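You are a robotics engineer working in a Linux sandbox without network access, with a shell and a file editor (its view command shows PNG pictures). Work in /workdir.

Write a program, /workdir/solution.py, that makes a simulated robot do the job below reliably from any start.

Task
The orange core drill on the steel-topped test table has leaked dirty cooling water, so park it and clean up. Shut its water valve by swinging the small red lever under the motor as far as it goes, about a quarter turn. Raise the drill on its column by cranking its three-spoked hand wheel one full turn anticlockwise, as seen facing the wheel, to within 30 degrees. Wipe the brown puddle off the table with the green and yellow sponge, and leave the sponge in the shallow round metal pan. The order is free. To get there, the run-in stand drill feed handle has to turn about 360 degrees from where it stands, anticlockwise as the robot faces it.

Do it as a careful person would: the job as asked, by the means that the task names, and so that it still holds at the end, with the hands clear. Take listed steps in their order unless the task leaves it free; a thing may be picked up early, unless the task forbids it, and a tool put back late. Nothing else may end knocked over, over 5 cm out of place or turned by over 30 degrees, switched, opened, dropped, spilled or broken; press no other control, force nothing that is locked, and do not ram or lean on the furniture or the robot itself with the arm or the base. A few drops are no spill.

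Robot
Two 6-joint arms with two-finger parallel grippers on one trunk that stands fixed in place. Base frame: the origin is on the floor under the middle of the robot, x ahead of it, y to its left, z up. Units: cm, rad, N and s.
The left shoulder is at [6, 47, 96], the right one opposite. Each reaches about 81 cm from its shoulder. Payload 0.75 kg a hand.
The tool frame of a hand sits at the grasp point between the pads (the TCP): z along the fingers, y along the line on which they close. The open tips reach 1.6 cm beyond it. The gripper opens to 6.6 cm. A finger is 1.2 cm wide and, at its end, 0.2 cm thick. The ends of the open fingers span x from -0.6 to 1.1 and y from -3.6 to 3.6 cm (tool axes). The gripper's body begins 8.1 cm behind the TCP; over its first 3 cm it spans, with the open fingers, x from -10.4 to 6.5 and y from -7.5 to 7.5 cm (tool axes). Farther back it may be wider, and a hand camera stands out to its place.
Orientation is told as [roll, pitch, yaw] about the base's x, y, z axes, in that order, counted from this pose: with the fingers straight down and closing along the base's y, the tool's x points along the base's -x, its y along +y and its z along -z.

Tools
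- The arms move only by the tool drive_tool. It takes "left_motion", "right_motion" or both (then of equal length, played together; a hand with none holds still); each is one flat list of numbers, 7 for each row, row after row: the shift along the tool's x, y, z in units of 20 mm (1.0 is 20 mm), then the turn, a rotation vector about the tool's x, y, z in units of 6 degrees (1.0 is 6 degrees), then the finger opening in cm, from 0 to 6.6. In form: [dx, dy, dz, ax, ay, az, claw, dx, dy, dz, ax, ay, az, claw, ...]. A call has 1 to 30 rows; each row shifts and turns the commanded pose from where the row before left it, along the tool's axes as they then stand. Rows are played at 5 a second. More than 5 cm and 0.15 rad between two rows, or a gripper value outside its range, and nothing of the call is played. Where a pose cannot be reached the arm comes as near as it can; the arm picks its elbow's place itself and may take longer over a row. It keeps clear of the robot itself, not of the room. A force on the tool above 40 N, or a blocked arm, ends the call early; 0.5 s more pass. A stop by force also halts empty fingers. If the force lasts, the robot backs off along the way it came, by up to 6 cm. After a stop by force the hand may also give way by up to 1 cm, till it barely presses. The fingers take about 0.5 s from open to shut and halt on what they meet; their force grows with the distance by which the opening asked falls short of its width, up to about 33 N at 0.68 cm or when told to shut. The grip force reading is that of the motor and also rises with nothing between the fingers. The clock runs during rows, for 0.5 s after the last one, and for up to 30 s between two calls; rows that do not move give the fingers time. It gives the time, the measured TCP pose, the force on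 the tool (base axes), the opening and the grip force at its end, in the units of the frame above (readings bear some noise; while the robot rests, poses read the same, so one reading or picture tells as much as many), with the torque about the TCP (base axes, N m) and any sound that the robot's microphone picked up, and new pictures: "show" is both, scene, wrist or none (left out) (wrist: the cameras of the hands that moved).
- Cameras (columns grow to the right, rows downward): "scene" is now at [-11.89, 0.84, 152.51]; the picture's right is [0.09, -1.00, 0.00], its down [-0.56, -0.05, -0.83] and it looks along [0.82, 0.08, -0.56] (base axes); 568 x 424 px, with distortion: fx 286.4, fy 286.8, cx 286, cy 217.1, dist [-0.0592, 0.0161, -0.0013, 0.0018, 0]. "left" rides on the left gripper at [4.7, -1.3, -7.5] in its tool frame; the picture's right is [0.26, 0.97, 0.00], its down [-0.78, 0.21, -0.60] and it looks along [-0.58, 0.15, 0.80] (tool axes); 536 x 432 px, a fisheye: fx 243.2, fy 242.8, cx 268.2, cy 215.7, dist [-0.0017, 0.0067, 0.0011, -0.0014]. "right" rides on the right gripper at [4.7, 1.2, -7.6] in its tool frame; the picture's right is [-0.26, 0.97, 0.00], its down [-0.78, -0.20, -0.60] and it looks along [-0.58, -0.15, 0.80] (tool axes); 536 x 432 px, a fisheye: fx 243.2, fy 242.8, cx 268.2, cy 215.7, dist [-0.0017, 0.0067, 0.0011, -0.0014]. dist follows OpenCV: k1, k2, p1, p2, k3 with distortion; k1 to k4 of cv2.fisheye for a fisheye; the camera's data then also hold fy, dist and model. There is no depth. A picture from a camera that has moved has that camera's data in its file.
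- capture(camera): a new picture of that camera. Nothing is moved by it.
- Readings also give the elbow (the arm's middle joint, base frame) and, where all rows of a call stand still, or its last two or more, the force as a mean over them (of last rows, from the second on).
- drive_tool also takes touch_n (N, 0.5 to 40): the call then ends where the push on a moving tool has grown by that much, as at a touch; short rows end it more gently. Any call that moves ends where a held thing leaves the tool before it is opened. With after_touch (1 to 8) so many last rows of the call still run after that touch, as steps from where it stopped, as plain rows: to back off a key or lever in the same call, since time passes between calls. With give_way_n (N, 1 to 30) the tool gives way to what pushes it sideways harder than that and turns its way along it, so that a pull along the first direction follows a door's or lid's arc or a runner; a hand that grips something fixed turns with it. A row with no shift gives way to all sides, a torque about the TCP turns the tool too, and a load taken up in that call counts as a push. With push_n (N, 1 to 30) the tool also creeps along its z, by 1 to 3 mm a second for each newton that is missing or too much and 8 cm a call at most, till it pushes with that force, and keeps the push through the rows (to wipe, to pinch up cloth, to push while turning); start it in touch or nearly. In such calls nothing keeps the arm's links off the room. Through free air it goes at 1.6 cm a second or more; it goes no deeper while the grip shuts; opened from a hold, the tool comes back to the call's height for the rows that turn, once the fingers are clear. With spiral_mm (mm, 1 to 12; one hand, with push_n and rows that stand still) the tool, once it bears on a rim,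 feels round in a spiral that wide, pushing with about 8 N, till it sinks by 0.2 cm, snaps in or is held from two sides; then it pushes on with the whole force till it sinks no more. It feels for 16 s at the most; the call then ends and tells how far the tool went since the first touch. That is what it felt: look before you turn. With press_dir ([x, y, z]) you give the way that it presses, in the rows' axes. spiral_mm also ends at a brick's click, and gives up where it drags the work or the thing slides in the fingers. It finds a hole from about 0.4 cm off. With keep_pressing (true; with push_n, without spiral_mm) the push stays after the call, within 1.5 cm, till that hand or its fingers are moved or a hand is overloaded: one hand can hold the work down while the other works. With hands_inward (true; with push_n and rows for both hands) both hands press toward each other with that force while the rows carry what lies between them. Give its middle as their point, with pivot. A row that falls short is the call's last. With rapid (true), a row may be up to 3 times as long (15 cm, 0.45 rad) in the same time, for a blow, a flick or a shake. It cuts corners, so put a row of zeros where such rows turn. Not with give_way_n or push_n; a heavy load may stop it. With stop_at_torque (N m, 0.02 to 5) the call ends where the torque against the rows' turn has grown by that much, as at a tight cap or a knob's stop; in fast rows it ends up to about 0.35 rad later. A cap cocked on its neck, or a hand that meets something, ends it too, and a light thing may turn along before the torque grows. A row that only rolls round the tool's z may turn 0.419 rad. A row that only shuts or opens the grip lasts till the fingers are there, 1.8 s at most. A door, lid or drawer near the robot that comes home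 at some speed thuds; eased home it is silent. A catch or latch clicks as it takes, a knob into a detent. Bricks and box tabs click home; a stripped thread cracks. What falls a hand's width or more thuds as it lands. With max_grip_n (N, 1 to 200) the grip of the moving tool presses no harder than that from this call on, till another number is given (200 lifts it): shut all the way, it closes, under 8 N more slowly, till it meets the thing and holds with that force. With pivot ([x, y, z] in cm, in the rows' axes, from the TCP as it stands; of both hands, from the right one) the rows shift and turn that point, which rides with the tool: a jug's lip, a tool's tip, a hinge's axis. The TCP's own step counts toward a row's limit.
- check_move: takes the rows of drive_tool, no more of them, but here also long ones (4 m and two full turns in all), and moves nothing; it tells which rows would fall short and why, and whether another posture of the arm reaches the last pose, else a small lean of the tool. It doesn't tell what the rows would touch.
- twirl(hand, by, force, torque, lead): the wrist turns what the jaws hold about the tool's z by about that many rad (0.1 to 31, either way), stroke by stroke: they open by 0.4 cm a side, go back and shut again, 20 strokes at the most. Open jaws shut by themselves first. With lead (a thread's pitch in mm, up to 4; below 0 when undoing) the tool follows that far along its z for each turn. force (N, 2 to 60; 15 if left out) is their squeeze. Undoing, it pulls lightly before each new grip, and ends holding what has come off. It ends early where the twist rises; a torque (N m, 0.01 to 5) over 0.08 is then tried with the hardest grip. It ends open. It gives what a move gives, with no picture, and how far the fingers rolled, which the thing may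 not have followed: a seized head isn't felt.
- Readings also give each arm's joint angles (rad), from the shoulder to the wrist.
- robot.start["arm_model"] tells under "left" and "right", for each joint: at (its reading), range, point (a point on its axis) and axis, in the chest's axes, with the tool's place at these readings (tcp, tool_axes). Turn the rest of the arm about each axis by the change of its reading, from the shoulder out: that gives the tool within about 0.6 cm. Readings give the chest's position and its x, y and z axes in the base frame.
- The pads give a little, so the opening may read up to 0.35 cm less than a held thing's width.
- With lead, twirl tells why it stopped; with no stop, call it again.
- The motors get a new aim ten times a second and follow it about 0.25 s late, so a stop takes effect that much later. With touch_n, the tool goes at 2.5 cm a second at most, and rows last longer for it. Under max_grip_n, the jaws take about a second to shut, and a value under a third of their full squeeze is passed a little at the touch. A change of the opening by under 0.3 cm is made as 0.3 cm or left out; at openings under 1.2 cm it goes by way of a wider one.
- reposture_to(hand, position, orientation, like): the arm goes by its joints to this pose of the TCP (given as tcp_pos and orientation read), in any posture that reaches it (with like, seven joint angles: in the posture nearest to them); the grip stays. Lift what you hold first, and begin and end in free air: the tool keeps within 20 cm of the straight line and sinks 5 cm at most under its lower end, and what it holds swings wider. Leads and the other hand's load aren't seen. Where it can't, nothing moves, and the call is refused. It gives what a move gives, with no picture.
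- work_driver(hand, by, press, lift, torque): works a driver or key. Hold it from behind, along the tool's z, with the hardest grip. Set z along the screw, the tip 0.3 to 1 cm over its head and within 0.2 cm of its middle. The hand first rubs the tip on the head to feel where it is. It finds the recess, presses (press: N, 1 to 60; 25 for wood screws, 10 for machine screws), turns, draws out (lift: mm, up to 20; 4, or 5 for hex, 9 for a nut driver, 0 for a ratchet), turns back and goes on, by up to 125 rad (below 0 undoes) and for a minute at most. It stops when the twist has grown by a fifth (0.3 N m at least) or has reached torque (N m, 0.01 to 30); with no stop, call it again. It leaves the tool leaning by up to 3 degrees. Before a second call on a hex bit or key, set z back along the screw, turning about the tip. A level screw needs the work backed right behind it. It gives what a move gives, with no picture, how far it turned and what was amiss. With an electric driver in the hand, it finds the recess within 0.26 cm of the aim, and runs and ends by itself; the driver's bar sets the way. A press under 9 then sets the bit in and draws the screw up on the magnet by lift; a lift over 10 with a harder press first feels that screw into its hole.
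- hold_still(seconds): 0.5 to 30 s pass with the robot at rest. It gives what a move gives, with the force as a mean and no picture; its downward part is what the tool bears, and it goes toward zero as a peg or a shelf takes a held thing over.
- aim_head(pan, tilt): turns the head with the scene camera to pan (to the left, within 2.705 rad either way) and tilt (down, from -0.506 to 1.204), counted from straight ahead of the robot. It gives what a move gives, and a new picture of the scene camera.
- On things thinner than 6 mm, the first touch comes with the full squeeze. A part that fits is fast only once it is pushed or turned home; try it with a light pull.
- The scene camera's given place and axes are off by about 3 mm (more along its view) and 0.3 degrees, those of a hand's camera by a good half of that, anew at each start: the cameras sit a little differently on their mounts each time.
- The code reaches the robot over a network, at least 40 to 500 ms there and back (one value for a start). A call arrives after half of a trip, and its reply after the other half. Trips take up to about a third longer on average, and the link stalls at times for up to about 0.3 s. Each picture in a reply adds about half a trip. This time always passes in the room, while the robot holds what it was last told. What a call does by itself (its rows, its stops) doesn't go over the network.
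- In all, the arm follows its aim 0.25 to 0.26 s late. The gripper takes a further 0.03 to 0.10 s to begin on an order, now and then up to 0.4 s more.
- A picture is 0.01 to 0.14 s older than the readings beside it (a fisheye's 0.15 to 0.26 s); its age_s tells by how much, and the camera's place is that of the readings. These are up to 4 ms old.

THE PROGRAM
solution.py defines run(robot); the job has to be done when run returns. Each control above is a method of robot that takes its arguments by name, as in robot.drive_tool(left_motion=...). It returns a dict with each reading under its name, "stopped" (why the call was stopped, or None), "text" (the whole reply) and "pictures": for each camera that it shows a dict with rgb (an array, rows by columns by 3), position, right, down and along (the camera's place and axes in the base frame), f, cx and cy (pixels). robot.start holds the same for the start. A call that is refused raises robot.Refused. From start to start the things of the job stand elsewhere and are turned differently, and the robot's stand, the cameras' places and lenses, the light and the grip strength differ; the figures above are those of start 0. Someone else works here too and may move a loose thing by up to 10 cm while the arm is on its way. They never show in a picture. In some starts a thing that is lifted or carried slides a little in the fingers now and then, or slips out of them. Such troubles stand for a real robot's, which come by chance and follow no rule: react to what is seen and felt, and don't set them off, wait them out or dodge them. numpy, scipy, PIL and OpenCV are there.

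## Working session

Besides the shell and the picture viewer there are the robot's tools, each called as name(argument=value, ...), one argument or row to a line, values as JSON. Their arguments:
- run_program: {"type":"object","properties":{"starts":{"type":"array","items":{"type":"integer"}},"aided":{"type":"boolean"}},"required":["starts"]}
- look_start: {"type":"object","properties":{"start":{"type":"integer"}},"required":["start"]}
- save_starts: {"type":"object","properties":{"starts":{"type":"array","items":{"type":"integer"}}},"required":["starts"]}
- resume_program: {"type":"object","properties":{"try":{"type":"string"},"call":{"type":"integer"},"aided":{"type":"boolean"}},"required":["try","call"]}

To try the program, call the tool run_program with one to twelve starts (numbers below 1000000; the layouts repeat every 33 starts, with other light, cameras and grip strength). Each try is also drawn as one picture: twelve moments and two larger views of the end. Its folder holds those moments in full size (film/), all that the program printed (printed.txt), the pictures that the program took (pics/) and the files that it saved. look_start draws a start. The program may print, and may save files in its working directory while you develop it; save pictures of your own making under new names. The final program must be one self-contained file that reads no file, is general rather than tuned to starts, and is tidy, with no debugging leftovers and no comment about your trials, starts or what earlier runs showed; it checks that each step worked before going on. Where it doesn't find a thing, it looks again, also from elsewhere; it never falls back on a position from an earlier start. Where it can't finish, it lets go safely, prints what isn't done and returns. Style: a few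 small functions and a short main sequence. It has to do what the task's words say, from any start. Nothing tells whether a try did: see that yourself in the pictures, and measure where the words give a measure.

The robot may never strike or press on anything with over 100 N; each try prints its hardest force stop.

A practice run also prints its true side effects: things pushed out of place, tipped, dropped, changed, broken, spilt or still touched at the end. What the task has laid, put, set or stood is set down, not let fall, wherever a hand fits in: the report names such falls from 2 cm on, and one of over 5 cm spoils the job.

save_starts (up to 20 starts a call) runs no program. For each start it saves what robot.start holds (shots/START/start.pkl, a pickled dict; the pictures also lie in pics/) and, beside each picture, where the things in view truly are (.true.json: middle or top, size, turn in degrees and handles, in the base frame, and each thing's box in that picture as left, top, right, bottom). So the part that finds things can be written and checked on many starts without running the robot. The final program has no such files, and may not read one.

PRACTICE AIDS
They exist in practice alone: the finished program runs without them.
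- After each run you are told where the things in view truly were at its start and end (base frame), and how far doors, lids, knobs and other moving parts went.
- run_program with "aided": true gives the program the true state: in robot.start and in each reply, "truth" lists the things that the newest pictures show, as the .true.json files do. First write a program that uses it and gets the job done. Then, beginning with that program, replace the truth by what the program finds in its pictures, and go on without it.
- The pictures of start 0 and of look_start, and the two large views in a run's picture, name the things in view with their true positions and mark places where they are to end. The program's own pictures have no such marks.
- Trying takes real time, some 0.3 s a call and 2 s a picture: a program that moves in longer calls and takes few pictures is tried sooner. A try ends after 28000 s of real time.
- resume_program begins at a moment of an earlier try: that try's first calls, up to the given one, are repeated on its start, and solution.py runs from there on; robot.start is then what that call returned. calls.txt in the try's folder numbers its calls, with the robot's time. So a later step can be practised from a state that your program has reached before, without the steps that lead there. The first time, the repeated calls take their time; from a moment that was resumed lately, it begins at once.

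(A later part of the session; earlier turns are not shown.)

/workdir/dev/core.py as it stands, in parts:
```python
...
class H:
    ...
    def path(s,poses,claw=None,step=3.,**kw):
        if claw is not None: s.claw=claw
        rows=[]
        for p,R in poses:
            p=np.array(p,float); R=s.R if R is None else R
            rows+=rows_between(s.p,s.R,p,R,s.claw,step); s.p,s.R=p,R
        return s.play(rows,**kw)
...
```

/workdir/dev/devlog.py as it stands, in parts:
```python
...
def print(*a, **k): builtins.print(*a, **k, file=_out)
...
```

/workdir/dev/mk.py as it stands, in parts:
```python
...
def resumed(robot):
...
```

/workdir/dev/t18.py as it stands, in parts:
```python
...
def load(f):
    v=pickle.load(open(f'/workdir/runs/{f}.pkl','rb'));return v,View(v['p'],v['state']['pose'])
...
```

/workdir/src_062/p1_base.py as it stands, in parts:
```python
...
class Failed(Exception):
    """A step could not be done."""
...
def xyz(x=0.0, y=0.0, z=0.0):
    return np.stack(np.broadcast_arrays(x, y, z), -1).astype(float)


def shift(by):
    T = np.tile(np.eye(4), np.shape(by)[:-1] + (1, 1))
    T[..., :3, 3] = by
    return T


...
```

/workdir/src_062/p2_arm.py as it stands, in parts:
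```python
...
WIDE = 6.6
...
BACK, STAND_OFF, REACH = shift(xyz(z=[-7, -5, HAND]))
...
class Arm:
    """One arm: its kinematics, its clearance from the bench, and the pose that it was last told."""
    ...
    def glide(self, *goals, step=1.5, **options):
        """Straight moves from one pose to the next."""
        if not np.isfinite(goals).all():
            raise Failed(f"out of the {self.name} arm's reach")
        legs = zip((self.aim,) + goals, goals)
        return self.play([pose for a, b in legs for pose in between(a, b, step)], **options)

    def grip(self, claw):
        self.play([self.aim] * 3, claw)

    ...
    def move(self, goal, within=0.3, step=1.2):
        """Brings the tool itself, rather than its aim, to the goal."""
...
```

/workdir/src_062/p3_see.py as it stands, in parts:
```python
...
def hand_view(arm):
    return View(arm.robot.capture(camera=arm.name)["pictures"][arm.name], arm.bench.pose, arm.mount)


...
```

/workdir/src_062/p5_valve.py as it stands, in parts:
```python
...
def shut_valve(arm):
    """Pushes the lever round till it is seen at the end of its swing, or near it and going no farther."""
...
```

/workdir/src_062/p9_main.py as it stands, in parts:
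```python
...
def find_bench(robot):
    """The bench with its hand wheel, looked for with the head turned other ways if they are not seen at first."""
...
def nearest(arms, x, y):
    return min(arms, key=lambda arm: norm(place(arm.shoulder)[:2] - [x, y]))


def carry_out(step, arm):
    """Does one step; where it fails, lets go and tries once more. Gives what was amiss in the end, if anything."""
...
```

run_program(
  starts=[501],
)

```text
start 501: the program ran to its end; ended at 256 s after 177 calls; force stops 10, the hardest at 53 N; side effects: none; picture: runs/063_start501/film.png
truly, at the start (base frame, cm): run-in stand drill water valve middle [25.3, -71.3, 92.1], turned to 80.0 degrees (shut 0.0, open 80.0); run-in stand drill feed handle middle [26.2, -60.4, 108.5], turned to 0.1 degrees (shut 0.0, open 360.0); sponge middle [61.3, -22.1, 73.6]; drip pan middle [52.7, -13.1, 73.5], turned -135.0 degrees; run-in stand drill carriage lock middle [40.0, -59.0, 109.0], turned to 0.0 degrees (shut 0.0, open 180.0); run-in stand drill carriage middle [27.4, -71.6, 110.5], slid to -0.0 (shut 0.0, open 26.0); run-in stand drill plug middle [55.7, -50.1, 86.0], turned -135.0 degrees; run-in stand drill cord middle [46.6, -67.5, 84.8]; run-in stand drill spindle middle [22.6, -76.4, 88.0], turned to 0.0 degrees (shut 0.0, open 360.0)
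truly, at the end (base frame, cm): run-in stand drill water valve middle [26.5, -70.2, 103.0], turned to 0.0 degrees (shut 0.0, open 80.0); run-in stand drill feed handle middle [26.2, -60.4, 117.2], turned to -354.7 degrees (shut 0.0, open 360.0); sponge middle [53.5, -13.6, 73.9]; drip pan middle [53.1, -13.4, 73.5], turned -135.0 degrees; run-in stand drill carriage lock middle [40.0, -59.0, 117.7], turned to -0.0 degrees (shut 0.0, open 180.0); run-in stand drill carriage middle [27.4, -71.6, 119.2], slid to 8.67 (shut 0.0, open 26.0); run-in stand drill spindle middle [22.6, -76.4, 96.7], turned to 0.0 degrees (shut 0.0, open 360.0)
truly, parts that move: run-in stand drill water valve turns from 0 (shut) to 80 (open) degrees: 80 at the start, -0 to 80 on the way, 0 at the end; run-in stand drill feed handle turns from 0 (shut) to 360 (open) degrees: 0.1 at the start, -356.2 to 0.1 on the way, -354.7 at the end; run-in stand drill carriage lock turns from 0 (shut) to 180 (open) degrees: 0 at the start, 0 to 0 on the way, -0 at the end; run-in stand drill carriage slides from 0 (shut) to 260 (open) mm: -0 at the start, -0 to 87 on the way, 86.7 at the end; run-in stand drill spindle turns from 0 (shut) to 360 (open) degrees: 0 at the start, 0 to 0 on the way, 0 at the end; run-in stand volts dial turns from 0 (shut) to 180 (open) degrees: 0 at the start, 0 to 0 on the way, 0 at the end; run-in stand drill switch turns from -25 (shut) to 25 (open) degrees: -25 at the start, -25 to -25 on the way, -25 at the end; run-in stand power switch turns from 0 (shut) to 90 (open) degrees: 0 at the start, 0 to 0 on the way, 0 at the end
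```

```bash
cd /workdir && grep -n "" runs/063_start501/log.txt | sed -n 55,150p | cut -c1-200
```

```text
55:   > grip_offset [-0.5  1.6  0.4]
56: 82.8 r move<stroke<raise_ n6 [-12.3  12.  106.8] lag [ 0.2  0.1 -0.1] F [-4 -3  5] op 6.6/0 [ -14  -56  149   23   28 -137]  
57: 84.4 r grip<stroke<raise_ n3 [-12.3  12.3 107.5] lag [ 0.1 -0.3 -0.7] F [13  8 13] op 2.2/33 [ -13  -56  148   23   27 -136]  
58: 87.2 r crank<stroke<raise n11 [-11.9   7.5 103.5] lag [-0.1 -1.1 -1.4] F [10 11 17] op 2.2/32 [ -13  -56  148   -4   38 -132]  
59: 89.7 r crank<stroke<raise n10 [-11.8   2.3 102.5] lag [-0.3 -1.4 -1.3] F [ 7 17 11] op 2.2/32 [ -13  -56  147  -19   49 -138]  
60: 92.3 r crank<stroke<raise n10 [-11.6  -3.  103.4] lag [-0.5 -2.2 -1. ] F [ 3 26 21] op 2.2/31 [ -12  -57  147  -36   60 -145]  
61: 94.7 r crank<stroke<raise n10 [-11.6  -7.4 105.3] lag [-0.7 -3.4  0.7] F [-1  3  2] op 2.2/31 [ -11  -57  147  -49   68 -150]  STOP 10 : F at 42 N 
62: 98.2 r crank<stroke<raise n12 [-12.1 -12.9 109.3] lag [-0.4 -1.1  1.1] F [ 3 22 -1] op 2.2/14 [ -13  -56  147  -67   77 -160]  
63: 99.2 r crank<stroke<raise n2 [-12.1 -12.9 109.4] lag [ 0.  -0.1  0.9] F [  4  -7 -19] op 2.2/13 [ -13  -56  146  -65   78 -162]  
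64:100.5 r grip<stroke<raise_ n3 [-12.1 -12.9 109.8] lag [0.  0.  0.5] F [ 3  3 -6] op 6.6/0 [ -13  -56  146  -66   78 -162]  
65:102.1 r stroke<raise_drill n5 [-16.7  -8.9 112.8] lag [0.  0.5 0.2] F [  0 -11  -8] op 6.6/0 [  28  -55  140  -66  117 -149]  
66:      view 7 scene scene_view<raise_drill<carry_out 
67:   > seen_turn 357.5
68:105.3 r travel<shut_valve< n1 [-18.3  -6.4 111.5] lag [-0.   0.1  0.4] F [ 2  3 -4] op 6.6/0 [  37  -73  133  -48  108 -151] valve None 
69:110.3 r travel             n22 [-22.6  -5.3 114.3] lag [-0.  -0.1  0.4] F [-1  4 -2] op 6.6/0 [  46  -91  125  -30   99 -154]  
70:   REFUSED, by rows True [  37.   -72.6  132.7  -48.1  108.3 -151.2] [  46.   -91.2  124.1  -29.4   98.4 -153.9]
71:110.3 r travel<shut_valve< n1 [-22.6  -5.3 114.3] lag [-0.  -0.1  0.4] F [-1  4 -2] op 6.6/0 [  46  -91  125  -30   99 -154] valve None 
72:111.5 r travel<shut_valve< n1 [-18.1  -2.6 111.9] lag [0.2 0.3 0. ] F [ 1 -8  2] op 6.6/0 [  36  -78  135  -44   92 -123] valve None 
73:112.6 r travel<shut_valve< n1 [-13.7  -2.5 108.4] lag [ 0.2  0.2 -0. ] F [-7 -5  4] op 6.6/0 [ 25 -65 146 -58  85 -92] valve None 
74:113.8 r travel<shut_valve< n1 [-10.4  -4.2 104.2] lag [ 0.2  0.  -0. ] F [-4 -3  8] op 6.6/0 [ 14 -50 157 -72  78 -62] valve None 
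75:114.7 r travel<shut_valve< n1 [ -9.2  -4.2 103.2] lag [ 0.1  0.1 -0. ] F [-7 -1  8] op 6.6/0 [ 10 -45 159 -77  75 -48] valve None 
76:115.8 r travel<shut_valve< n1 [ -6.7  -5.3 100.5] lag [ 0.1  0.  -0. ] F [-3  1  8] op 6.6/0 [  0 -32 161 -87  69 -23] valve None 
77:116.6 r move<shut_valve<ca n1 [ -5.9  -5.9 100.1] lag [ 0.1  0.1 -0. ] F [-4  2  6] op 6.6/0 [ -5 -29 161 -91  66 -21] valve None 
78:      view 8 right hand_view<shut_valve<carry_out valve None
79:   > seen_lever [1.3 2.  1.1] 4.8
80:117.9 r move<shut_valve<ca n3 [ -4.5  -3.8 101.1] lag [0.3 0.3 0.4] F [-4 -9 -1] op 6.6/0 [ -2 -26 156 -89  67 -23] valve None 
81:      view 9 right hand_view<shut_valve<carry_out valve None
82:   > seen_lever [-0.  -0.1  0.2] 5.2
83:119.5 r grip<push_lever<sh n3 [ -4.5  -3.8 101. ] lag [0.3 0.2 0.5] F [-4 -4 -3] op 0.0/23 [ -2 -26 156 -88  67 -23] valve None 
84:120.9 r move<push_lever<sh n4 [ -2.5  -7.7 100.2] lag [ 0.1  0.  -0.1] F [-1  3  8] op 0.0/22 [ -19  -25  158 -102   56  -18] valve None 
85:122.2 r move<push_lever<sh n3 [-1.4 -8.7 99.1] lag [1.4 0.  0.6] F [ 3  0 -5] op 0.0/0 [ -24  -21  157 -107   53  -15] valve None STOP 3 : F at 40 N 
86:123.6 r push_lever<shut_va n4 [ -5.2  -6.  100.7] lag [-0.3 -0.2 -0.2] F [11  5 -3] op 0.0/0 [ -7 -30 159 -91  64 -25] valve None 
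87:125.2 r grip<push_lever<sh n3 [ -5.4  -6.  100.7] lag [-0.2 -0.2 -0.3] F [ 9  9 -3] op 6.6/0 [ -7 -31 160 -91  64 -25] valve None 
88:126.3 r move<shut_valve<ca n3 [ -4.6  -3.9 102.1] lag [ 0.1  0.1 -0.4] F [-5 -9 -1] op 6.6/0 [ -2 -28 155 -88  67 -24] valve None 
89:      view 10 right hand_view<shut_valve<carry_out valve None
90:   > seen_lever [-0.1 -0.1  0. ] 6.3
91:128.0 r grip<push_lever<sh n3 [ -4.6  -3.8 102.1] lag [ 0.2  0.  -0.4] F [-4 -7 -1] op 0.0/26 [ -2 -28 155 -88  68 -24] valve None 
92:129.6 r move<push_lever<sh n5 [ -2.5  -7.5 100.1] lag [-0.  -0.2 -0.7] F [-2  2  6] op 0.0/26 [ -18  -25  158 -102   56  -17] valve None 
93:130.9 r move<push_lever<sh n3 [-1.3 -8.5 99.2] lag [ 1.2 -0.3  0. ] F [ 8  0 -3] op 0.0/0 [ -23  -22  157 -107   52  -14] valve None STOP 3 : F at 40 N 
94:132.3 r push_lever<shut_va n4 [ -5.3  -5.9 100.8] lag [-0.2 -0.2 -0.2] F [12  5 -4] op 0.0/0 [ -6 -31 160 -91  64 -24] valve None 
95:133.9 r grip<push_lever<sh n3 [ -5.5  -5.9 100.8] lag [ 0.  -0.2 -0.2] F [ 6  4 -2] op 6.6/0 [ -6 -31 160 -91  64 -24] valve None 
96:135.1 r move<shut_valve<ca n3 [ -4.7  -3.8 102.1] lag [ 0.3  0.  -0.2] F [-5 -9  0] op 6.6/0 [ -1 -28 156 -89  68 -24] valve None 
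97:      view 11 right hand_view<shut_valve<carry_out valve None
98:   > seen_lever [ 0.2 -0.  -0.2] 7.1
99:136.9 r grip<push_lever<sh n3 [ -4.7  -3.8 102.1] lag [ 0.3 -0.  -0.2] F [-4 -9 -1] op 0.0/25 [ -1 -28 156 -89  68 -24] valve None 
100:138.5 r move<push_lever<sh n5 [ -2.4  -7.4 100.1] lag [ 0.1 -0.3 -0.8] F [-1  3  7] op 0.0/26 [ -18  -24  158 -102   57  -17] valve None 
101:139.8 r move<push_lever<sh n3 [-1.4 -8.5 99.1] lag [ 1.5 -0.5 -0.2] F [ 0 -2 -2] op 0.0/0 [ -23  -21  157 -107   52  -14] valve None STOP 3 : F at 40 N 
102:141.2 r push_lever<shut_va n4 [ -5.2  -6.  100.7] lag [-0.3 -0.1 -0.2] F [12  5 -3] op 0.0/0 [ -7 -30 159 -91  63 -24] valve None 
103:143.2 r grip<push_lever<sh n3 [ -5.4  -6.  100.7] lag [-0.1 -0.1 -0.2] F [ 9  5 -5] op 6.6/0 [ -7 -31 159 -91  64 -24] valve None 
104:144.3 r move<shut_valve<ca n3 [ -4.5  -3.9 101.9] lag [ 0.2  0.1 -0.3] F [-5 -9  0] op 6.6/0 [ -3 -28 156 -89  67 -24] valve None 
105:      view 12 right hand_view<shut_valve<carry_out valve None
106:   > seen_lever [-0.1  0.   0.1] 6.8
107:146.0 r grip<push_lever<sh n3 [ -4.5  -3.9 101.9] lag [ 0.1  0.  -0.3] F [-4 -9 -1] op 0.0/26 [ -3 -28 156 -89  67 -24] valve None 
108:147.4 r move<push_lever<sh n4 [ -2.3  -7.4 100.1] lag [-0.1 -0.2 -0.6] F [-3  2  6] op 0.0/25 [ -18  -24  158 -103   56  -17] valve None 
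109:148.7 r move<push_lever<sh n3 [-1.4 -8.6 99.2] lag [ 1.4 -0.1  0.1] F [ 1 -2 -1] op 0.0/0 [ -24  -22  157 -107   52  -14] valve None STOP 3 : F at 40 N 
110:150.1 r push_lever<shut_va n4 [ -5.2  -5.9 100.6] lag [-0.3 -0.3 -0.1] F [11  5 -4] op 0.0/0 [ -7 -30 160 -92  64 -23] valve None 
111:151.7 r grip<push_lever<sh n3 [ -5.4  -6.  100.7] lag [-0.1 -0.2 -0.1] F [ 5  2 -1] op 6.6/0 [ -6 -31 160 -91  64 -23] valve None 
112:152.9 r move<shut_valve<ca n3 [ -4.6  -3.8 102. ] lag [ 0.2 -0.  -0.2] F [ -4 -10  -1] op 6.6/0 [ -2 -28 155 -88  68 -24] valve None 
113:      view 13 right hand_view<shut_valve<carry_out valve None
114:   > seen_lever [-0.  -0.   0.1] 7.0
115:154.5 r grip<push_lever<sh n3 [ -4.6  -3.8 102.1] lag [ 0.1 -0.1 -0.3] F [-2 -7  2] op 0.0/26 [ -2 -28 155 -88  68 -24] valve None 
116:156.1 r move<push_lever<sh n5 [ -2.4  -7.4 100.2] lag [-0.1 -0.3 -0.7] F [-1  3  6] op 0.0/26 [ -18  -25  158 -102   56  -17] valve None 
117:157.4 r move<push_lever<sh n3 [-1.2 -8.6 99.1] lag [ 1.2 -0.3  0.1] F [ 5  2 -3] op 0.0/0 [ -24  -21  157 -107   52  -14] valve None STOP 3 : F at 42 N 
118:158.8 r push_lever<shut_va n4 [ -5.   -6.5 100.3] lag [-0.3  0.4  0.2] F [13  5 -4] op 0.0/0 [ -9 -30 159 -91  62 -23] valve None 
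119:160.4 r grip<push_lever<sh n3 [ -5.2  -6.6 100.3] lag [-0.1  0.5  0.2] F [ 6  6 -7] op 6.6/0 [ -9 -30 159 -90  62 -24] valve None 
120:161.6 r move<shut_valve<ca n3 [ -4.6  -4.  102.1] lag [0.  0.7 0.1] F [-4 -8  0] op 6.6/0 [ -2 -28 156 -89  67 -24] valve None 
121:      view 14 right hand_view<shut_valve<carry_out valve None
122:   > seen_lever [-0.1 -0.   0. ] 7.4
123:163.2 r grip<push_lever<sh n3 [ -4.6  -3.9 102.1] lag [0.  0.6 0.1] F [-4 -7 -1] op 0.0/26 [ -2 -28 155 -89  68 -24] valve None 
124:164.9 r move<push_lever<sh n5 [ -2.5  -8.  100. ] lag [-0.1  0.4 -0.3] F [-2  2  5] op 0.0/25 [ -19  -25  158 -103   56  -17] valve None 
125:165.7 r move<push_lever<sh n1 [-2.5 -7.8 99.8] lag [-0.1  0.7 -0.2] F [3 2 4] op 0.0/26 [ -19  -25  158 -102   55  -17] valve None 
126:167.2 r move<push_lever<sh n3 [-1.1 -9.1 99.2] lag [0.9 0.4 0.6] F [-3 -4  1] op 0.0/0 [ -25  -21  157 -109   52  -12] valve None STOP 3 : F at 40 N 
127:173.2 r push_lever<shut_va n27 [ -0.9  -3.5 101.5] lag [0.4 0.4 2.7] F [ -6  -3 -17] op 0.0/0 [ -20  -25  161 -128   52    1] valve None 
128:174.8 r push_lever<shut_va n5 [ -0.5  -4.8 100.9] lag [ 0.1 -0.2 -0.1] F [-9 -1 -2] op 0.0/0 [ -21  -25  159 -119   49   -6] valve None 
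129:176.2 r push_lever<shut_va n4 [ -4.9  -3.3 101.8] lag [-0.2 -0.1 -0. ] F [11  6 -2] op 0.0/0 [  -6  -35  162 -101   57  -19] valve None 
130:178.2 r grip<push_lever<sh n3 [ -5.   -3.4 101.8] lag [-0.1 -0.  -0. ] F [6 2 1] op 6.6/0 [  -6  -36  162 -100   57  -20] valve None 
131:179.9 r move<shut_valve<ca n6 [ -4.7  -4.  101.9] lag [ 0.1  0.2 -0.1] F [-5 -9 -1] op 6.6/0 [ -2 -28 156 -88  68 -24] valve None 
132:      view 15 right hand_view<shut_valve<carry_out valve None
133:   > seen_lever [ 0.4 -0.2 -0.1] 85.2
134:182.0 r travel<go_home<car n1 [-11.2   2.3  96.4] lag [0.1 0.4 0.6] F [  5   0 -10] op 6.6/0 [ 15 -30 151 -53  69  -9]  
135:183.5 r travel<go_home<car n1 [-23.1  10.3  94.2] lag [-0.   0.4  0.6] F [  2   3 -10] op 6.6/0 [ 32 -33 144 -17  69   6]  
136:184.8 r travel<go_home<car n1 [-20.6  10.5 110. ] lag [-0.  -0.1  0.8] F [ 0  3 -6] op 6.6/0 [ 16 -41 118  -9  89   3]  
137:186.1 r travel<go_home<car n1 [-24.3   3.3 124.8] lag [-0.3 -0.2  0.5] F [ 1  3 -6] op 6.6/0 [  0 -49  91   0 109  -1]  
138:      view 16 scene scene_view<lookouts<survey<clean_up<carry_out 
139:   > seen_sponge [-10.9  51.9  73.6] 79
140:   > seen_pan [-22.8  52.9  72. ]
141:   > hold 0.38 end 180 tilt 15
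142:188.0 r travel<approach<ta n1 [-15.4  16.  122.2] lag [-0.   0.4  0.4] F [ -3  -7 -10] op 6.6/0 [  5 -25  86   1  96  -4]  
143:189.2 r travel<approach<ta n1 [-10.   29.9 113.8] lag [0.  0.4 0.5] F [ -6 -11  -8] op 6.6/0 [11 -2 80  2 82 -7]  
144:190.5 r travel<approach<ta n1 [ -8.6  41.7 100. ] lag [0.1 0.5 0.6] F [ -7 -15  -4] op 6.6/0 [ 17  21  74   3  68 -10]  
145:191.7 r travel<approach<ta n1 [-11.3  49.1  82.2] lag [-0.   0.7  0.8] F [ -7 -17   3] op 6.6/0 [ 22  45  68   3  54 -13]  
146:      view 17 right hand_view<approach<take<use_sponge<clean_up 
147:   > seen_sponge [-10.9  52.   72.5] 86
148:   > fit_sponge [-0.1  0.   0.5] [-3.8  3.6 -1.4]
149:193.2 r move<take<use_spon n4 [-11.6  51.1  79.9] lag [0.1 0.3 0.8] F [ -7 -21   3] op 6.6/0 [ 25  51  59  -1  57 -15]  
150:194.6 r sink<take<use_spon n4 [-11.5  51.1  78.4] lag [0.1 0.5 0.8] F [ -7 -20   3] op 6.6/0 [ 25  54  58  -1  57 -15]  
```

```bash
cd /workdir && cat dev/e21.py dev/e26.py | head -60; sed -n 58,70p runs/063_start501/calls.txt; for r in runs/*; do [ -f $r/log.txt ] && grep -q push_lever $r/log.txt && echo "$r pushes $(grep -c 'grip<push_lever.*op 0' $r/log.txt) stops $(grep 'move<push_lever' $r/log.txt | grep -c STOP) $(grep seen_lever $r/log.txt | head -1)"; done | tail -130
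```

```text
import os
_check_hold = check_hold
COUNT, DROP = [0], [0]
def check_hold(arm):
    COUNT[0] += 1
    if COUNT[0] == DROP[0]:
        print('   TEST DROP at', COUNT[0], WHO(1))
        arm.grip(WIDE)
        if place(arm.pose)[Z] < TOP + 5: arm.move(lifted(arm.pose, 4.5), 0.7)
        arm.grip(PINCH)
    _check_hold(arm)
def run(robot):
    bench = find_bench(robot)
    arms = [Arm(robot, bench, name) for name in ("left", "right")]
    arm = nearest(arms, -15, 50)
    DROP[0] = {7: 17, 12: 17, 14: 19, 1: 19}.get(int(os.getcwd().split("start")[-1]), 18)
    say('drop at', DROP[0], os.getcwd())
    carry_out(clean_up, arm, "wipe up and leave the sponge in the pan")
    carry_out(Arm.go_home, arm, "take the hand clear of the table")
def run(robot):
    bench, arms = resumed(robot); arm = arms[0]; tilt = 35 * DEG
    felt = arm.pose @ inv(holding(tilt, -1.3))
    if not lies_flat(arm, felt, 2.5 * DEG):
        release(arm, tilt, felt)
    say(carry_out(clean_up, arm))
58 111.5 s reposture_to
59 112.6 s reposture_to
60 113.8 s reposture_to
61 114.7 s reposture_to
62 115.8 s reposture_to
63 116.6 s drive_tool
64 116.7 s capture
65 117.9 s drive_tool
66 117.9 s capture
67 119.5 s drive_tool
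68 120.9 s drive_tool
69 122.2 s drive_tool
70 123.6 s drive_tool
runs/017_start0 pushes 1 stops 0 
runs/018_start6 pushes 1 stops 0 
runs/019_start28 pushes 1 stops 0 
runs/028_start13 pushes 1 stops 0 
runs/028_start20 pushes 2 stops 0 
runs/028_start28 pushes 1 stops 0 
runs/028_start5 pushes 1 stops 0 
runs/030_start2 pushes 1 stops 0 
runs/030_start26 pushes 1 stops 0 
runs/030_start28 pushes 1 stops 0 
runs/030_start6 pushes 2 stops 0 
runs/030_start9 pushes 1 stops 0 
runs/036_start34 pushes 1 stops 0 
runs/036_start36 pushes 1 stops 0 
runs/036_start39 pushes 1 stops 0 
runs/036_start40 pushes 1 stops 0 
runs/036_start41 pushes 1 stops 0 
runs/036_start43 pushes 1 stops 0 
runs/036_start44 pushes 1 stops 0 
runs/036_start61 pushes 1 stops 0 
runs/037_start193 pushes 1 stops 0    > seen_lever [1.6 1.  0.1] 6.3
runs/037_start200 pushes 1 stops 0    > seen_lever [0.4 0.8 0.1] 11.3
runs/037_start203 pushes 1 stops 0    > seen_lever [ 0.6 -0.5 -0.3] 10.5
runs/037_start210 pushes 1 stops 0    > seen_lever [ 0.  -0.7  0.1] 11.3
runs/037_start215 pushes 1 stops 0    > seen_lever [-1.5  2.7  1.5] 6.6
runs/037_start219 pushes 1 stops 0    > seen_lever [ 0.7 -1.5 -0.4] 11.3
runs/037_start229 pushes 1 stops 0    > seen_lever [ 1.4 -1.1 -0.2] 9.5
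runs/041_start105 pushes 2 stops 1    > seen_lever [1.1 3.8 0.6] 5.7
runs/041_start138 pushes 2 stops 0    > seen_lever [0.4 3.6 0.6] 5.7
runs/041_start171 pushes 1 stops 0    > seen_lever [-0.2  2.7  0.6] 5.7
runs/041_start51 pushes 1 stops 0    > seen_lever [ 0.5  0.8 -0.5] 7.8
runs/041_start53 pushes 1 stops 0    > seen_lever [ 0.5 -2.2  0.2] 10.3
runs/041_start72 pushes 2 stops 0    > seen_lever [0.  3.6 0.6] 5.7
runs/041_start86 pushes 3 stops 2    > seen_lever [ 0.6 -1.9 -0.8] 13.0
runs/041_start94 pushes 1 stops 0    > seen_lever [ 0.8  0.7 -0.1] 7.1
runs/045_start309 pushes 2 stops 0    > seen_lever [ 0.4 -0.8 -0.4] 11.3
runs/049_start270 pushes 1 stops 0    > seen_lever [0.5 3.3 1. ] 5.7
runs/049_start309 pushes 2 stops 0    > seen_lever [ 0.4 -0.7 -0.4] 11.3
runs/049_start400 pushes 1 stops 0    > seen_lever [-0.1  0.9  0.7] 6.3
runs/049_start401 pushes 1 stops 0    > seen_lever [ 0.3 -0.4  0.3] 10.6
runs/049_start403 pushes 1 stops 0    > seen_lever [1.4 2.1 0. ] 7.1
runs/049_start404 pushes 1 stops 0    > seen_lever [ 0.  -0.   0.2] 14.0
runs/049_start405 pushes 1 stops 0    > seen_lever [ 1.6  0.1 -0.9] 11.3
runs/049_start406 pushes 1 stops 0    > seen_lever [ 0.4 -1.6 -0.3] 12.5
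runs/050_start270 pushes 1 stops 0    > seen_lever [0.8 3.5 0.6] 5.7
runs/051_start429 pushes 1 stops 0    > seen_lever [-0.6 -2.   0.3] 10.3
runs/051_start431 pushes 1 stops 0    > seen_lever [0.7 0.2 0.1] 12.1
runs/051_start435 pushes 1 stops 0    > seen_lever [0.7 1.5 1.5] 5.7
runs/051_start440 pushes 1 stops 0    > seen_lever [-0.1  2.3  0.5] 10.0
runs/051_start441 pushes 1 stops 0    > seen_lever [-0.2 -1.2  0.3] 10.0
runs/051_start442 pushes 1 stops 0    > seen_lever [ 2.7 -0.  -1. ] 7.1
runs/051_start447 pushes 1 stops 0    > seen_lever [ 0.9  0.4 -0.4] 7.8
runs/051_start449 pushes 1 stops 0    > seen_lever [ 0.2 -1.  -0.7] 9.5
runs/051_start457 pushes 2 stops 0    > seen_lever [1.1 0.5 0.4] 6.3
runs/051_start468 pushes 1 stops 1    > seen_lever [0.8 1.8 1.2] 5.4
runs/053_start443 pushes 1 stops 0    > seen_lever [-0.4  0.1  0.5] 10.5
runs/053_start444 pushes 1 stops 0    > seen_lever [ 1.2  1.4 -0.6] 9.0
runs/053_start445 pushes 1 stops 0    > seen_lever [ 0.4  2.  -0. ] 8.7
runs/053_start446 pushes 1 stops 0    > seen_lever [-0.6  2.9  1.4] 8.1
runs/053_start448 pushes 1 stops 0    > seen_lever [ 1.3 -1.7 -0.4] 11.3
runs/053_start450 pushes 1 stops 0    > seen_lever [ 0.5 -2.3 -0.7] 10.9
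runs/053_start451 pushes 14 stops 16    > seen_lever [2.5 4.1 0.2] 6.3
runs/053_start452 pushes 1 stops 0    > seen_lever [-0.6  3.4  1.3] 6.3
runs/053_start453 pushes 1 stops 0    > seen_lever [-0.3 -3.8 -1.2] 10.4
runs/053_start454 pushes 1 stops 0    > seen_lever [-0.8  2.8  0.7] 7.1
runs/053_start455 pushes 1 stops 0    > seen_lever [ 0.7 -2.  -0.6] 9.5
runs/053_start456 pushes 1 stops 0    > seen_lever [0.4 1.7 0.8] 9.5
runs/060_start1055 pushes 1 stops 0    > seen_lever [ 1.8  3.1 -0.1] 8.7
runs/060_start1063 pushes 1 stops 0    > seen_lever [ 0.7  2.3 -0.3] 8.7
runs/060_start1081 pushes 1 stops 0    > seen_lever [-0.5  2.9  0.7] 6.9
runs/060_start451 pushes 2 stops 0    > seen_lever [2.3 3.9 0.3] 7.1
runs/063_start501 pushes 6 stops 6    > seen_lever [1.3 2.  1.1] 4.8
```

```bash
cd /workdir && cat > dev/e27.py <<'E'
def run(robot):
    bench, arms = resumed(robot); arm = arms[1]
    hand_view(arm)
    for k in range(5):
        ok = arm.glide(arm.aim @ shift(xyz(z=0.55)), step=0.2)
        hand_view(arm)
        if not ok: break
    robot.aim_head(pan=-0.9, tilt=0.65)
    arm.glide(arm.aim @ STAND_OFF)
E
python3 dev/mk.py e27.py 063_start501 68; grep -n -A3 -B3 "STOP" runs/041_start86/log.txt | grep -A3 -B3 push_lever | cut -c1-200 | head -50;  grep -h "move<push_lever.*STOP" runs/041_start105/log.txt runs/051_start468/log.txt
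```

```text
61-103.2 r stroke<raise_drill n5 [-14.6  -0.5 123.9] lag [-0.8 -0.3  1.6] F [23 11 -1] op 6.6 [ 26  36  68  20 -66 -28] wheel -363 
62-      view 7 scene scene_view<raise_drill<carry_out wheel -363
--
73-116.0 r grip<push_lever<sh n3 [ -5.9 -10.2  98.2] lag [ 0.1 -0.1  1.1] F [-16  -4   3] op 0.0 [ 15  43  79  26 -35 158] valve 80.0 
74-117.3 r move<push_lever<sh n3 [ -3.5 -12.   97. ] lag [ 0.3 -0.1  1.2] F [-20  -2   4] op 0.0 [ 12  47  72  23 -32 160] valve 80.0 
75-118.7 r move<push_lever<sh n3 [ -0.8 -12.   97. ] lag [ 0.2 -0.1  1.2] F [-23  -4   5] op 0.0 [ 12  53  62  26 -27 157] valve 80.0 
76:123.7 r push_lever<shut_va n25 [ -0.4  -7.6 100. ] lag [-0.2  0.6  3.8] F [-24  -7   3] op 0.0 [ 12  55  57   3 -31 175] valve 15.6 STOP short
77-124.8 r push_lever<shut_va n2 [-0.5 -7.4 98.3] lag [-0.1 -1.   1.8] F [23  5 -8] op 0.0 [ 12  55  58   3 -29 175] valve 15.4 
78-126.3 r push_lever<shut_va n4 [-5.3 -8.6 97.6] lag [-0.2 -0.7  2. ] F [22  4 -8] op 0.0 [ 13  46  77   4 -38 175] valve 15.4 
79-128.1 r grip<push_lever<sh n3 [-5.4 -8.5 97.7] lag [-0.1 -0.8  1.9] F [17  3 -8] op 6.6 [ 13  46  78   4 -39 175] valve 15.4 
--
82-   > seen_lever [ 0.1 -0.1  0.3] 77.5
83-132.1 r grip<push_lever<sh n3 [-6.1 -9.6 98.2] lag [-0.1 -0.5  2. ] F [16  3 -7] op 0.0 [ 15  43  79  25 -35 159] valve 15.4 
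84-133.6 r move<push_lever<sh n4 [ -3.5  -6.6 100.6] lag [ 0.3 -0.3 -0.7] F [-38 -10   2] op 0.0 [ 18  47  66  38 -30 146] valve 15.3 
85:134.7 r move<push_lever<sh n2 [ -3.4  -6.6 100.5] lag [ 0.5 -0.5 -2.1] F [-5  0  0] op 0.2 [ 18  47  66  38 -30 146] valve 16.0 STOP 2 : F at 40 N 
86:135.8 r move<push_lever<sh n3 [ -3.4  -6.5 100.5] lag [ 2.9 -0.5 -0.9] F [-9  0  0] op 0.1 [ 18  47  66  39 -30 146] valve 14.8 STOP 2 : F at 50 N 
87-137.4 r push_lever<shut_va n4 [-8.1 -6.6 98.8] lag [-0.3  0.1  1.6] F [21  6 -6] op 0.0 [ 20  40  82  34 -37 152] valve 15.6 
88-139.2 r grip<push_lever<sh n3 [-8.2 -6.6 98.8] lag [-0.2  0.1  1.6] F [20  7 -7] op 6.6 [ 20  40  82  34 -37 152] valve 15.6 
89-141.0 r move<shut_valve<ca n5 [ -5.7 -10.3 100.4] lag [ 0.2 -0.1 -0.9] F [-19  -4   3] op 6.6 [ 15  41  78  27 -34 157] valve 15.6 
--
156-   > fit_sponge [ 0.1 -0.  -0. ] [-0.4 -0.9 -0.2]
 73.2 r move<push_lever<sh n1 [-1.2 -7.2 89.8] lag [ 1.2 -0.9  0.4] F [ 0  2 -3] op 0.0 [-88  27 153 106  90   0] valve 75.5 STOP 1 : F at 47 N 
159.7 r move<push_lever<sh n1 [-1.2 -9.4 98.9] lag [1.5 1.8 2. ] F [-3  0 -4] op 0.0 [ -27  -21  158 -113   51   -9] valve None STOP 1 : F at 50 N 
```

resume_program(
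  try="063_start501",
  call=68,
  aided=true,
)

```text
start 501: the program ran to its end; ended at 123 s after 9 calls; force stops 7, the hardest at 59 N; side effects: sponge was laid on the spill, not wiped over it; picture: runs/064_start501/film.png
truly, at the start (base frame, cm): run-in stand drill water valve middle [25.3, -71.3, 92.1], turned to 80.0 degrees (shut 0.0, open 80.0); run-in stand drill feed handle middle [26.2, -60.4, 108.5], turned to 0.1 degrees (shut 0.0, open 360.0); sponge middle [61.3, -22.1, 73.6]; drip pan middle [52.7, -13.1, 73.5], turned -135.0 degrees; run-in stand drill carriage lock middle [40.0, -59.0, 109.0], turned to 0.0 degrees (shut 0.0, open 180.0); run-in stand drill carriage middle [27.4, -71.6, 110.5], slid to -0.0 (shut 0.0, open 26.0); run-in stand drill plug middle [55.7, -50.1, 86.0], turned -135.0 degrees; run-in stand drill cord middle [46.6, -67.5, 84.8]; run-in stand drill spindle middle [22.6, -76.4, 88.0], turned to 0.0 degrees (shut 0.0, open 360.0)
truly, at the end (base frame, cm): run-in stand drill water valve middle [25.4, -71.2, 97.9], turned to 75.6 degrees (shut 0.0, open 80.0); run-in stand drill feed handle middle [26.2, -60.4, 114.2], turned to -234.3 degrees (shut 0.0, open 360.0); sponge middle [61.3, -22.1, 73.6]; drip pan middle [52.7, -13.1, 73.5], turned -135.0 degrees; run-in stand drill spindle middle [22.6, -76.4, 93.8], turned to 0.0 degrees (shut 0.0, open 360.0); run-in stand drill carriage middle [27.4, -71.6, 116.2], slid to 5.72 (shut 0.0, open 26.0); run-in stand drill carriage lock middle [40.0, -59.0, 114.7], turned to -0.0 degrees (shut 0.0, open 180.0); run-in stand drill cord middle [45.0, -67.2, 87.9]; run-in stand drill switch middle [31.2, -68.2, 129.0], turned to -25.0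 degrees (shut -25.0, open 25.0); safety goggles middle [26.2, -95.5, 75.7], turned -150.0 degrees; run-in stand drill plug middle [55.7, -50.1, 86.0], turned -135.0 degrees
truly, parts that move: run-in stand drill water valve turns from 0 (shut) to 80 (open) degrees: 80 at the start, 75.6 to 80 on the way, 75.6 at the end; run-in stand drill feed handle turns from 0 (shut) to 360 (open) degrees: 0.1 at the start, -234.9 to 0.1 on the way, -234.3 at the end; run-in stand drill carriage lock turns from 0 (shut) to 180 (open) degrees: 0 at the start, 0 to 0 on the way, -0 at the end; run-in stand drill carriage slides from 0 (shut) to 260 (open) mm: -0 at the start, -0 to 57.4 on the way, 57.2 at the end; run-in stand drill spindle turns from 0 (shut) to 360 (open) degrees: 0 at the start, 0 to 0 on the way, 0 at the end; run-in stand volts dial turns from 0 (shut) to 180 (open) degrees: 0 at the start, 0 to 0 on the way, 0 at the end; run-in stand drill switch turns from -25 (shut) to 25 (open) degrees: -25 at the start, -25 to -25 on the way, -25 at the end
```

```bash
cd /workdir && cat > dev/e27.py <<'E'
def push_lever(arm, path):
    arm.grip(0)
    arm.move(path[0] @ shift(xyz(z=-2.5)), 0.4)
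    hand_view(arm)
    for k in range(5):
        ok = arm.glide(arm.aim @ shift(xyz(z=0.55)), step=0.2)
        hand_view(arm)
        if not ok: break
    arm.glide(arm.aim @ STAND_OFF)
    arm.grip(WIDE)
    raise Failed('test')
_plan_push = plan_push
def plan_push(arm, pivot):
    f, w = _plan_push(arm, pivot); print('facing', (f[:3,:3]*100).round(), w); return f, w
def run(robot):
    bench = find_bench(robot)
    arms = [Arm(robot, bench, name) for name in ("left", "right")]
    arm = nearest(arms, -25, 0)
    print(carry_out(raise_drill, arm))
    with suppress(Failed): shut_valve(arm)
E
python3 dev/mk.py e27.py
```

```text
(no output)
```

run_program(
  starts=[501],
  aided=true,
)

```text
start 501: the program ran to its end; ended at 129 s after 84 calls; force stops 2, the hardest at 55 N; side effects: sponge was laid on the spill, not wiped over it; picture: runs/065_start501/film.png
truly, at the start (base frame, cm): run-in stand drill water valve middle [25.3, -71.3, 92.1], turned to 80.0 degrees (shut 0.0, open 80.0); run-in stand drill feed handle middle [26.2, -60.4, 108.5], turned to 0.1 degrees (shut 0.0, open 360.0); sponge middle [61.3, -22.1, 73.6]; drip pan middle [52.7, -13.1, 73.5], turned -135.0 degrees; run-in stand drill carriage lock middle [40.0, -59.0, 109.0], turned to 0.0 degrees (shut 0.0, open 180.0); run-in stand drill carriage middle [27.4, -71.6, 110.5], slid to -0.0 (shut 0.0, open 26.0); run-in stand drill plug middle [55.7, -50.1, 86.0], turned -135.0 degrees; run-in stand drill cord middle [46.6, -67.5, 84.8]; run-in stand drill spindle middle [22.6, -76.4, 88.0], turned to 0.0 degrees (shut 0.0, open 360.0)
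truly, at the end (base frame, cm): run-in stand drill water valve middle [25.3, -71.3, 100.8], turned to 79.0 degrees (shut 0.0, open 80.0); run-in stand drill feed handle middle [26.2, -60.4, 117.2], turned to -354.3 degrees (shut 0.0, open 360.0); sponge middle [61.3, -22.1, 73.6]; drip pan middle [52.7, -13.1, 73.5], turned -135.0 degrees; run-in stand drill spindle middle [22.6, -76.4, 96.7], turned to 0.0 degrees (shut 0.0, open 360.0); run-in stand drill carriage middle [27.4, -71.6, 119.2], slid to 8.66 (shut 0.0, open 26.0); run-in stand drill cord middle [45.0, -67.2, 89.8]; run-in stand drill carriage lock middle [40.0, -59.0, 117.7], turned to -0.0 degrees (shut 0.0, open 180.0); safety goggles middle [26.2, -95.5, 75.7], turned -150.0 degrees; run-in stand drill switch middle [31.2, -68.2, 131.9], turned to -25.0 degrees (shut -25.0, open 25.0); run-in stand drill plug middle [55.7, -50.1, 86.0], turned -135.0 degrees
truly, parts that move: run-in stand drill water valve turns from 0 (shut) to 80 (open) degrees: 80 at the start, 79 to 80 on the way, 79 at the end; run-in stand drill feed handle turns from 0 (shut) to 360 (open) degrees: 0.1 at the start, -354.5 to 0.1 on the way, -354.3 at the end; run-in stand drill carriage lock turns from 0 (shut) to 180 (open) degrees: 0 at the start, 0 to 0 on the way, -0 at the end; run-in stand drill carriage slides from 0 (shut) to 260 (open) mm: -0 at the start, -0 to 86.6 on the way, 86.6 at the end; run-in stand drill spindle turns from 0 (shut) to 360 (open) degrees: 0 at the start, 0 to 0 on the way, 0 at the end; run-in stand volts dial turns from 0 (shut) to 180 (open) degrees: 0 at the start, 0 to 0 on the way, 0 at the end; run-in stand drill switch turns from -25 (shut) to 25 (open) degrees: -25 at the start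, -25 to -25 on the way, -25 at the end
```

```bash
cd /workdir && tail -32 runs/065_start501/log.txt | cut -c1-200; python3 - <<'E'
import pickle,glob
from PIL import Image
fs=sorted(glob.glob('runs/065_start501/view_*.pkl'))[-6:]
im=Image.new('RGB',(536*3,432*2))
for i,f in enumerate(fs):
    v=pickle.load(open(f,'rb')); im.paste(Image.fromarray(v['p']['rgb']),(536*(i%3),432*(i//3)))
im.save('pics/m.png')
E
```

```text
facing [[ -6. -55.  84.]
 [-55. -69. -48.]
 [ 84. -48. -26.]] 1
106.4 r travel<shut_valve  n1 [-16.2   1.4 114.1] lag [-0.   0.3  0.4] F [ 5 -8 -6] op 6.6/0 [  53  -46  138  -70  116 -140] valve None 
107.6 r travel<shut_valve  n1 [-21.7  10.6 115.3] lag [-0.2  0.3  0.4] F [ 6 -7 -5] op 6.6/0 [  77  -35  135  -73  117 -132] valve None 
108.8 r travel<shut_valve  n1 [-31.9  16.1 115.9] lag [-0.3  0.1  0.3] F [ 8 -3 -4] op 6.6/0 [ 100  -25  132  -77  118 -124] valve None 
110.0 r travel<shut_valve  n1 [-24.5  16.6 111.4] lag [ 0.1  0.  -0.1] F [-1 -1  5] op 6.6/0 [ 79 -23 138 -75 109 -92] valve None 
111.2 r travel<shut_valve  n1 [-16.8  12.9 106. ] lag [ 0.2 -0.  -0.1] F [-2  0  7] op 6.6/0 [ 56 -20 144 -72  99 -60] valve None 
112.4 r travel<shut_valve  n1 [-11.5   5.3 100.6] lag [ 0.1 -0.1 -0.1] F [-3  1  7] op 6.6/0 [ 34 -18 151 -69  90 -28] valve None 
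113.5 r travel<shut_valve  n1 [-10.   -1.8  99.3] lag [ 0.1 -0.2  0.3] F [ 3 12 -3] op 6.6/0 [ 18 -21 155 -70  86 -11] valve None 
114.6 r travel<shut_valve  n1 [ -6.7  -5.2 100. ] lag [ 0.1 -0.1  0.4] F [ 6 12 -4] op 6.6/0 [  0 -30 161 -87  69 -22] valve None 
115.4 r move<shut_valve    n1 [ -5.9  -5.9 100.1] lag [0.1 0.  0.4] F [ 1  6 -4] op 6.6/0 [ -5 -30 161 -91  66 -21] valve None 
      view 8 right hand_view<shut_valve valve 80.0
   > seen_lever [1.4 2.  1.1] 3.6
116.7 r move<shut_valve    n3 [ -4.5  -3.8 101.4] lag [0.3 0.3 0.4] F [ -5 -10  -1] op 6.6/0 [ -2 -27 156 -89  67 -22] valve 80.0 
      view 9 right hand_view<shut_valve valve 80.0
   > seen_lever [-0.2 -0.1  0.3] 4.6
118.4 r grip<push_lever<sh n3 [ -4.4  -3.8 101.4] lag [0.2 0.2 0.4] F [-4 -9 -1] op 0.0/26 [ -2 -27 156 -89  67 -23] valve 80.0 
120.0 r move<push_lever<sh n5 [ -2.7  -7.6 100. ] lag [ 0.1 -0.1 -0.1] F [-1  3  6] op 0.0/26 [ -18  -25  158 -101   56  -18] valve 80.0 
      view 10 right hand_view<push_lever<shut_valve valve 80.0
121.2 r push_lever<shut_va n3 [-2.4 -7.9 99.7] lag [0.3 0.  0.1] F [-6  1  3] op 0.0/26 [ -20  -24  158 -103   55  -17] valve 80.0 
      view 11 right hand_view<push_lever<shut_valve valve 80.0
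122.5 r push_lever<shut_va n3 [-2.  -8.3 99.3] lag [0.3 0.1 0.2] F [-11  -1   1] op 0.0/26 [ -21  -23  158 -105   54  -16] valve 80.0 
      view 12 right hand_view<push_lever<shut_valve valve 80.0
123.8 r push_lever<shut_va n3 [-1.6 -8.5 99.1] lag [0.4 0.1 0.3] F [-11   0   0] op 0.0/26 [ -23  -22  158 -107   53  -15] valve 80.0 
      view 13 right hand_view<push_lever<shut_valve valve 80.0
125.0 r push_lever<shut_va n3 [-1.2 -8.9 99. ] lag [0.4 0.1 0.3] F [-11   0   0] op 0.0/26 [ -25  -21  157 -109   52  -14] valve 80.0 
      view 14 right hand_view<push_lever<shut_valve valve 80.0
126.3 r push_lever<shut_va n3 [-0.8 -9.2 98.7] lag [0.5 0.2 0.5] F [-16   0   1] op 0.0/26 [ -26  -19  157 -110   52  -12] valve 80.0 
      view 15 right hand_view<push_lever<shut_valve valve 80.0
127.9 r push_lever<shut_va n4 [ -4.4  -6.5 100.1] lag [-0.1 -0.   0.4] F [12  3 -4] op 0.0/26 [-11 -28 159 -94  61 -22] valve 79.0 
129.4 r grip<push_lever<sh n3 [ -4.5  -6.6 100.1] lag [ 0.  -0.   0.3] F [10  4 -5] op 6.6/0 [-10 -28 159 -94  61 -22] valve 79.0 
```

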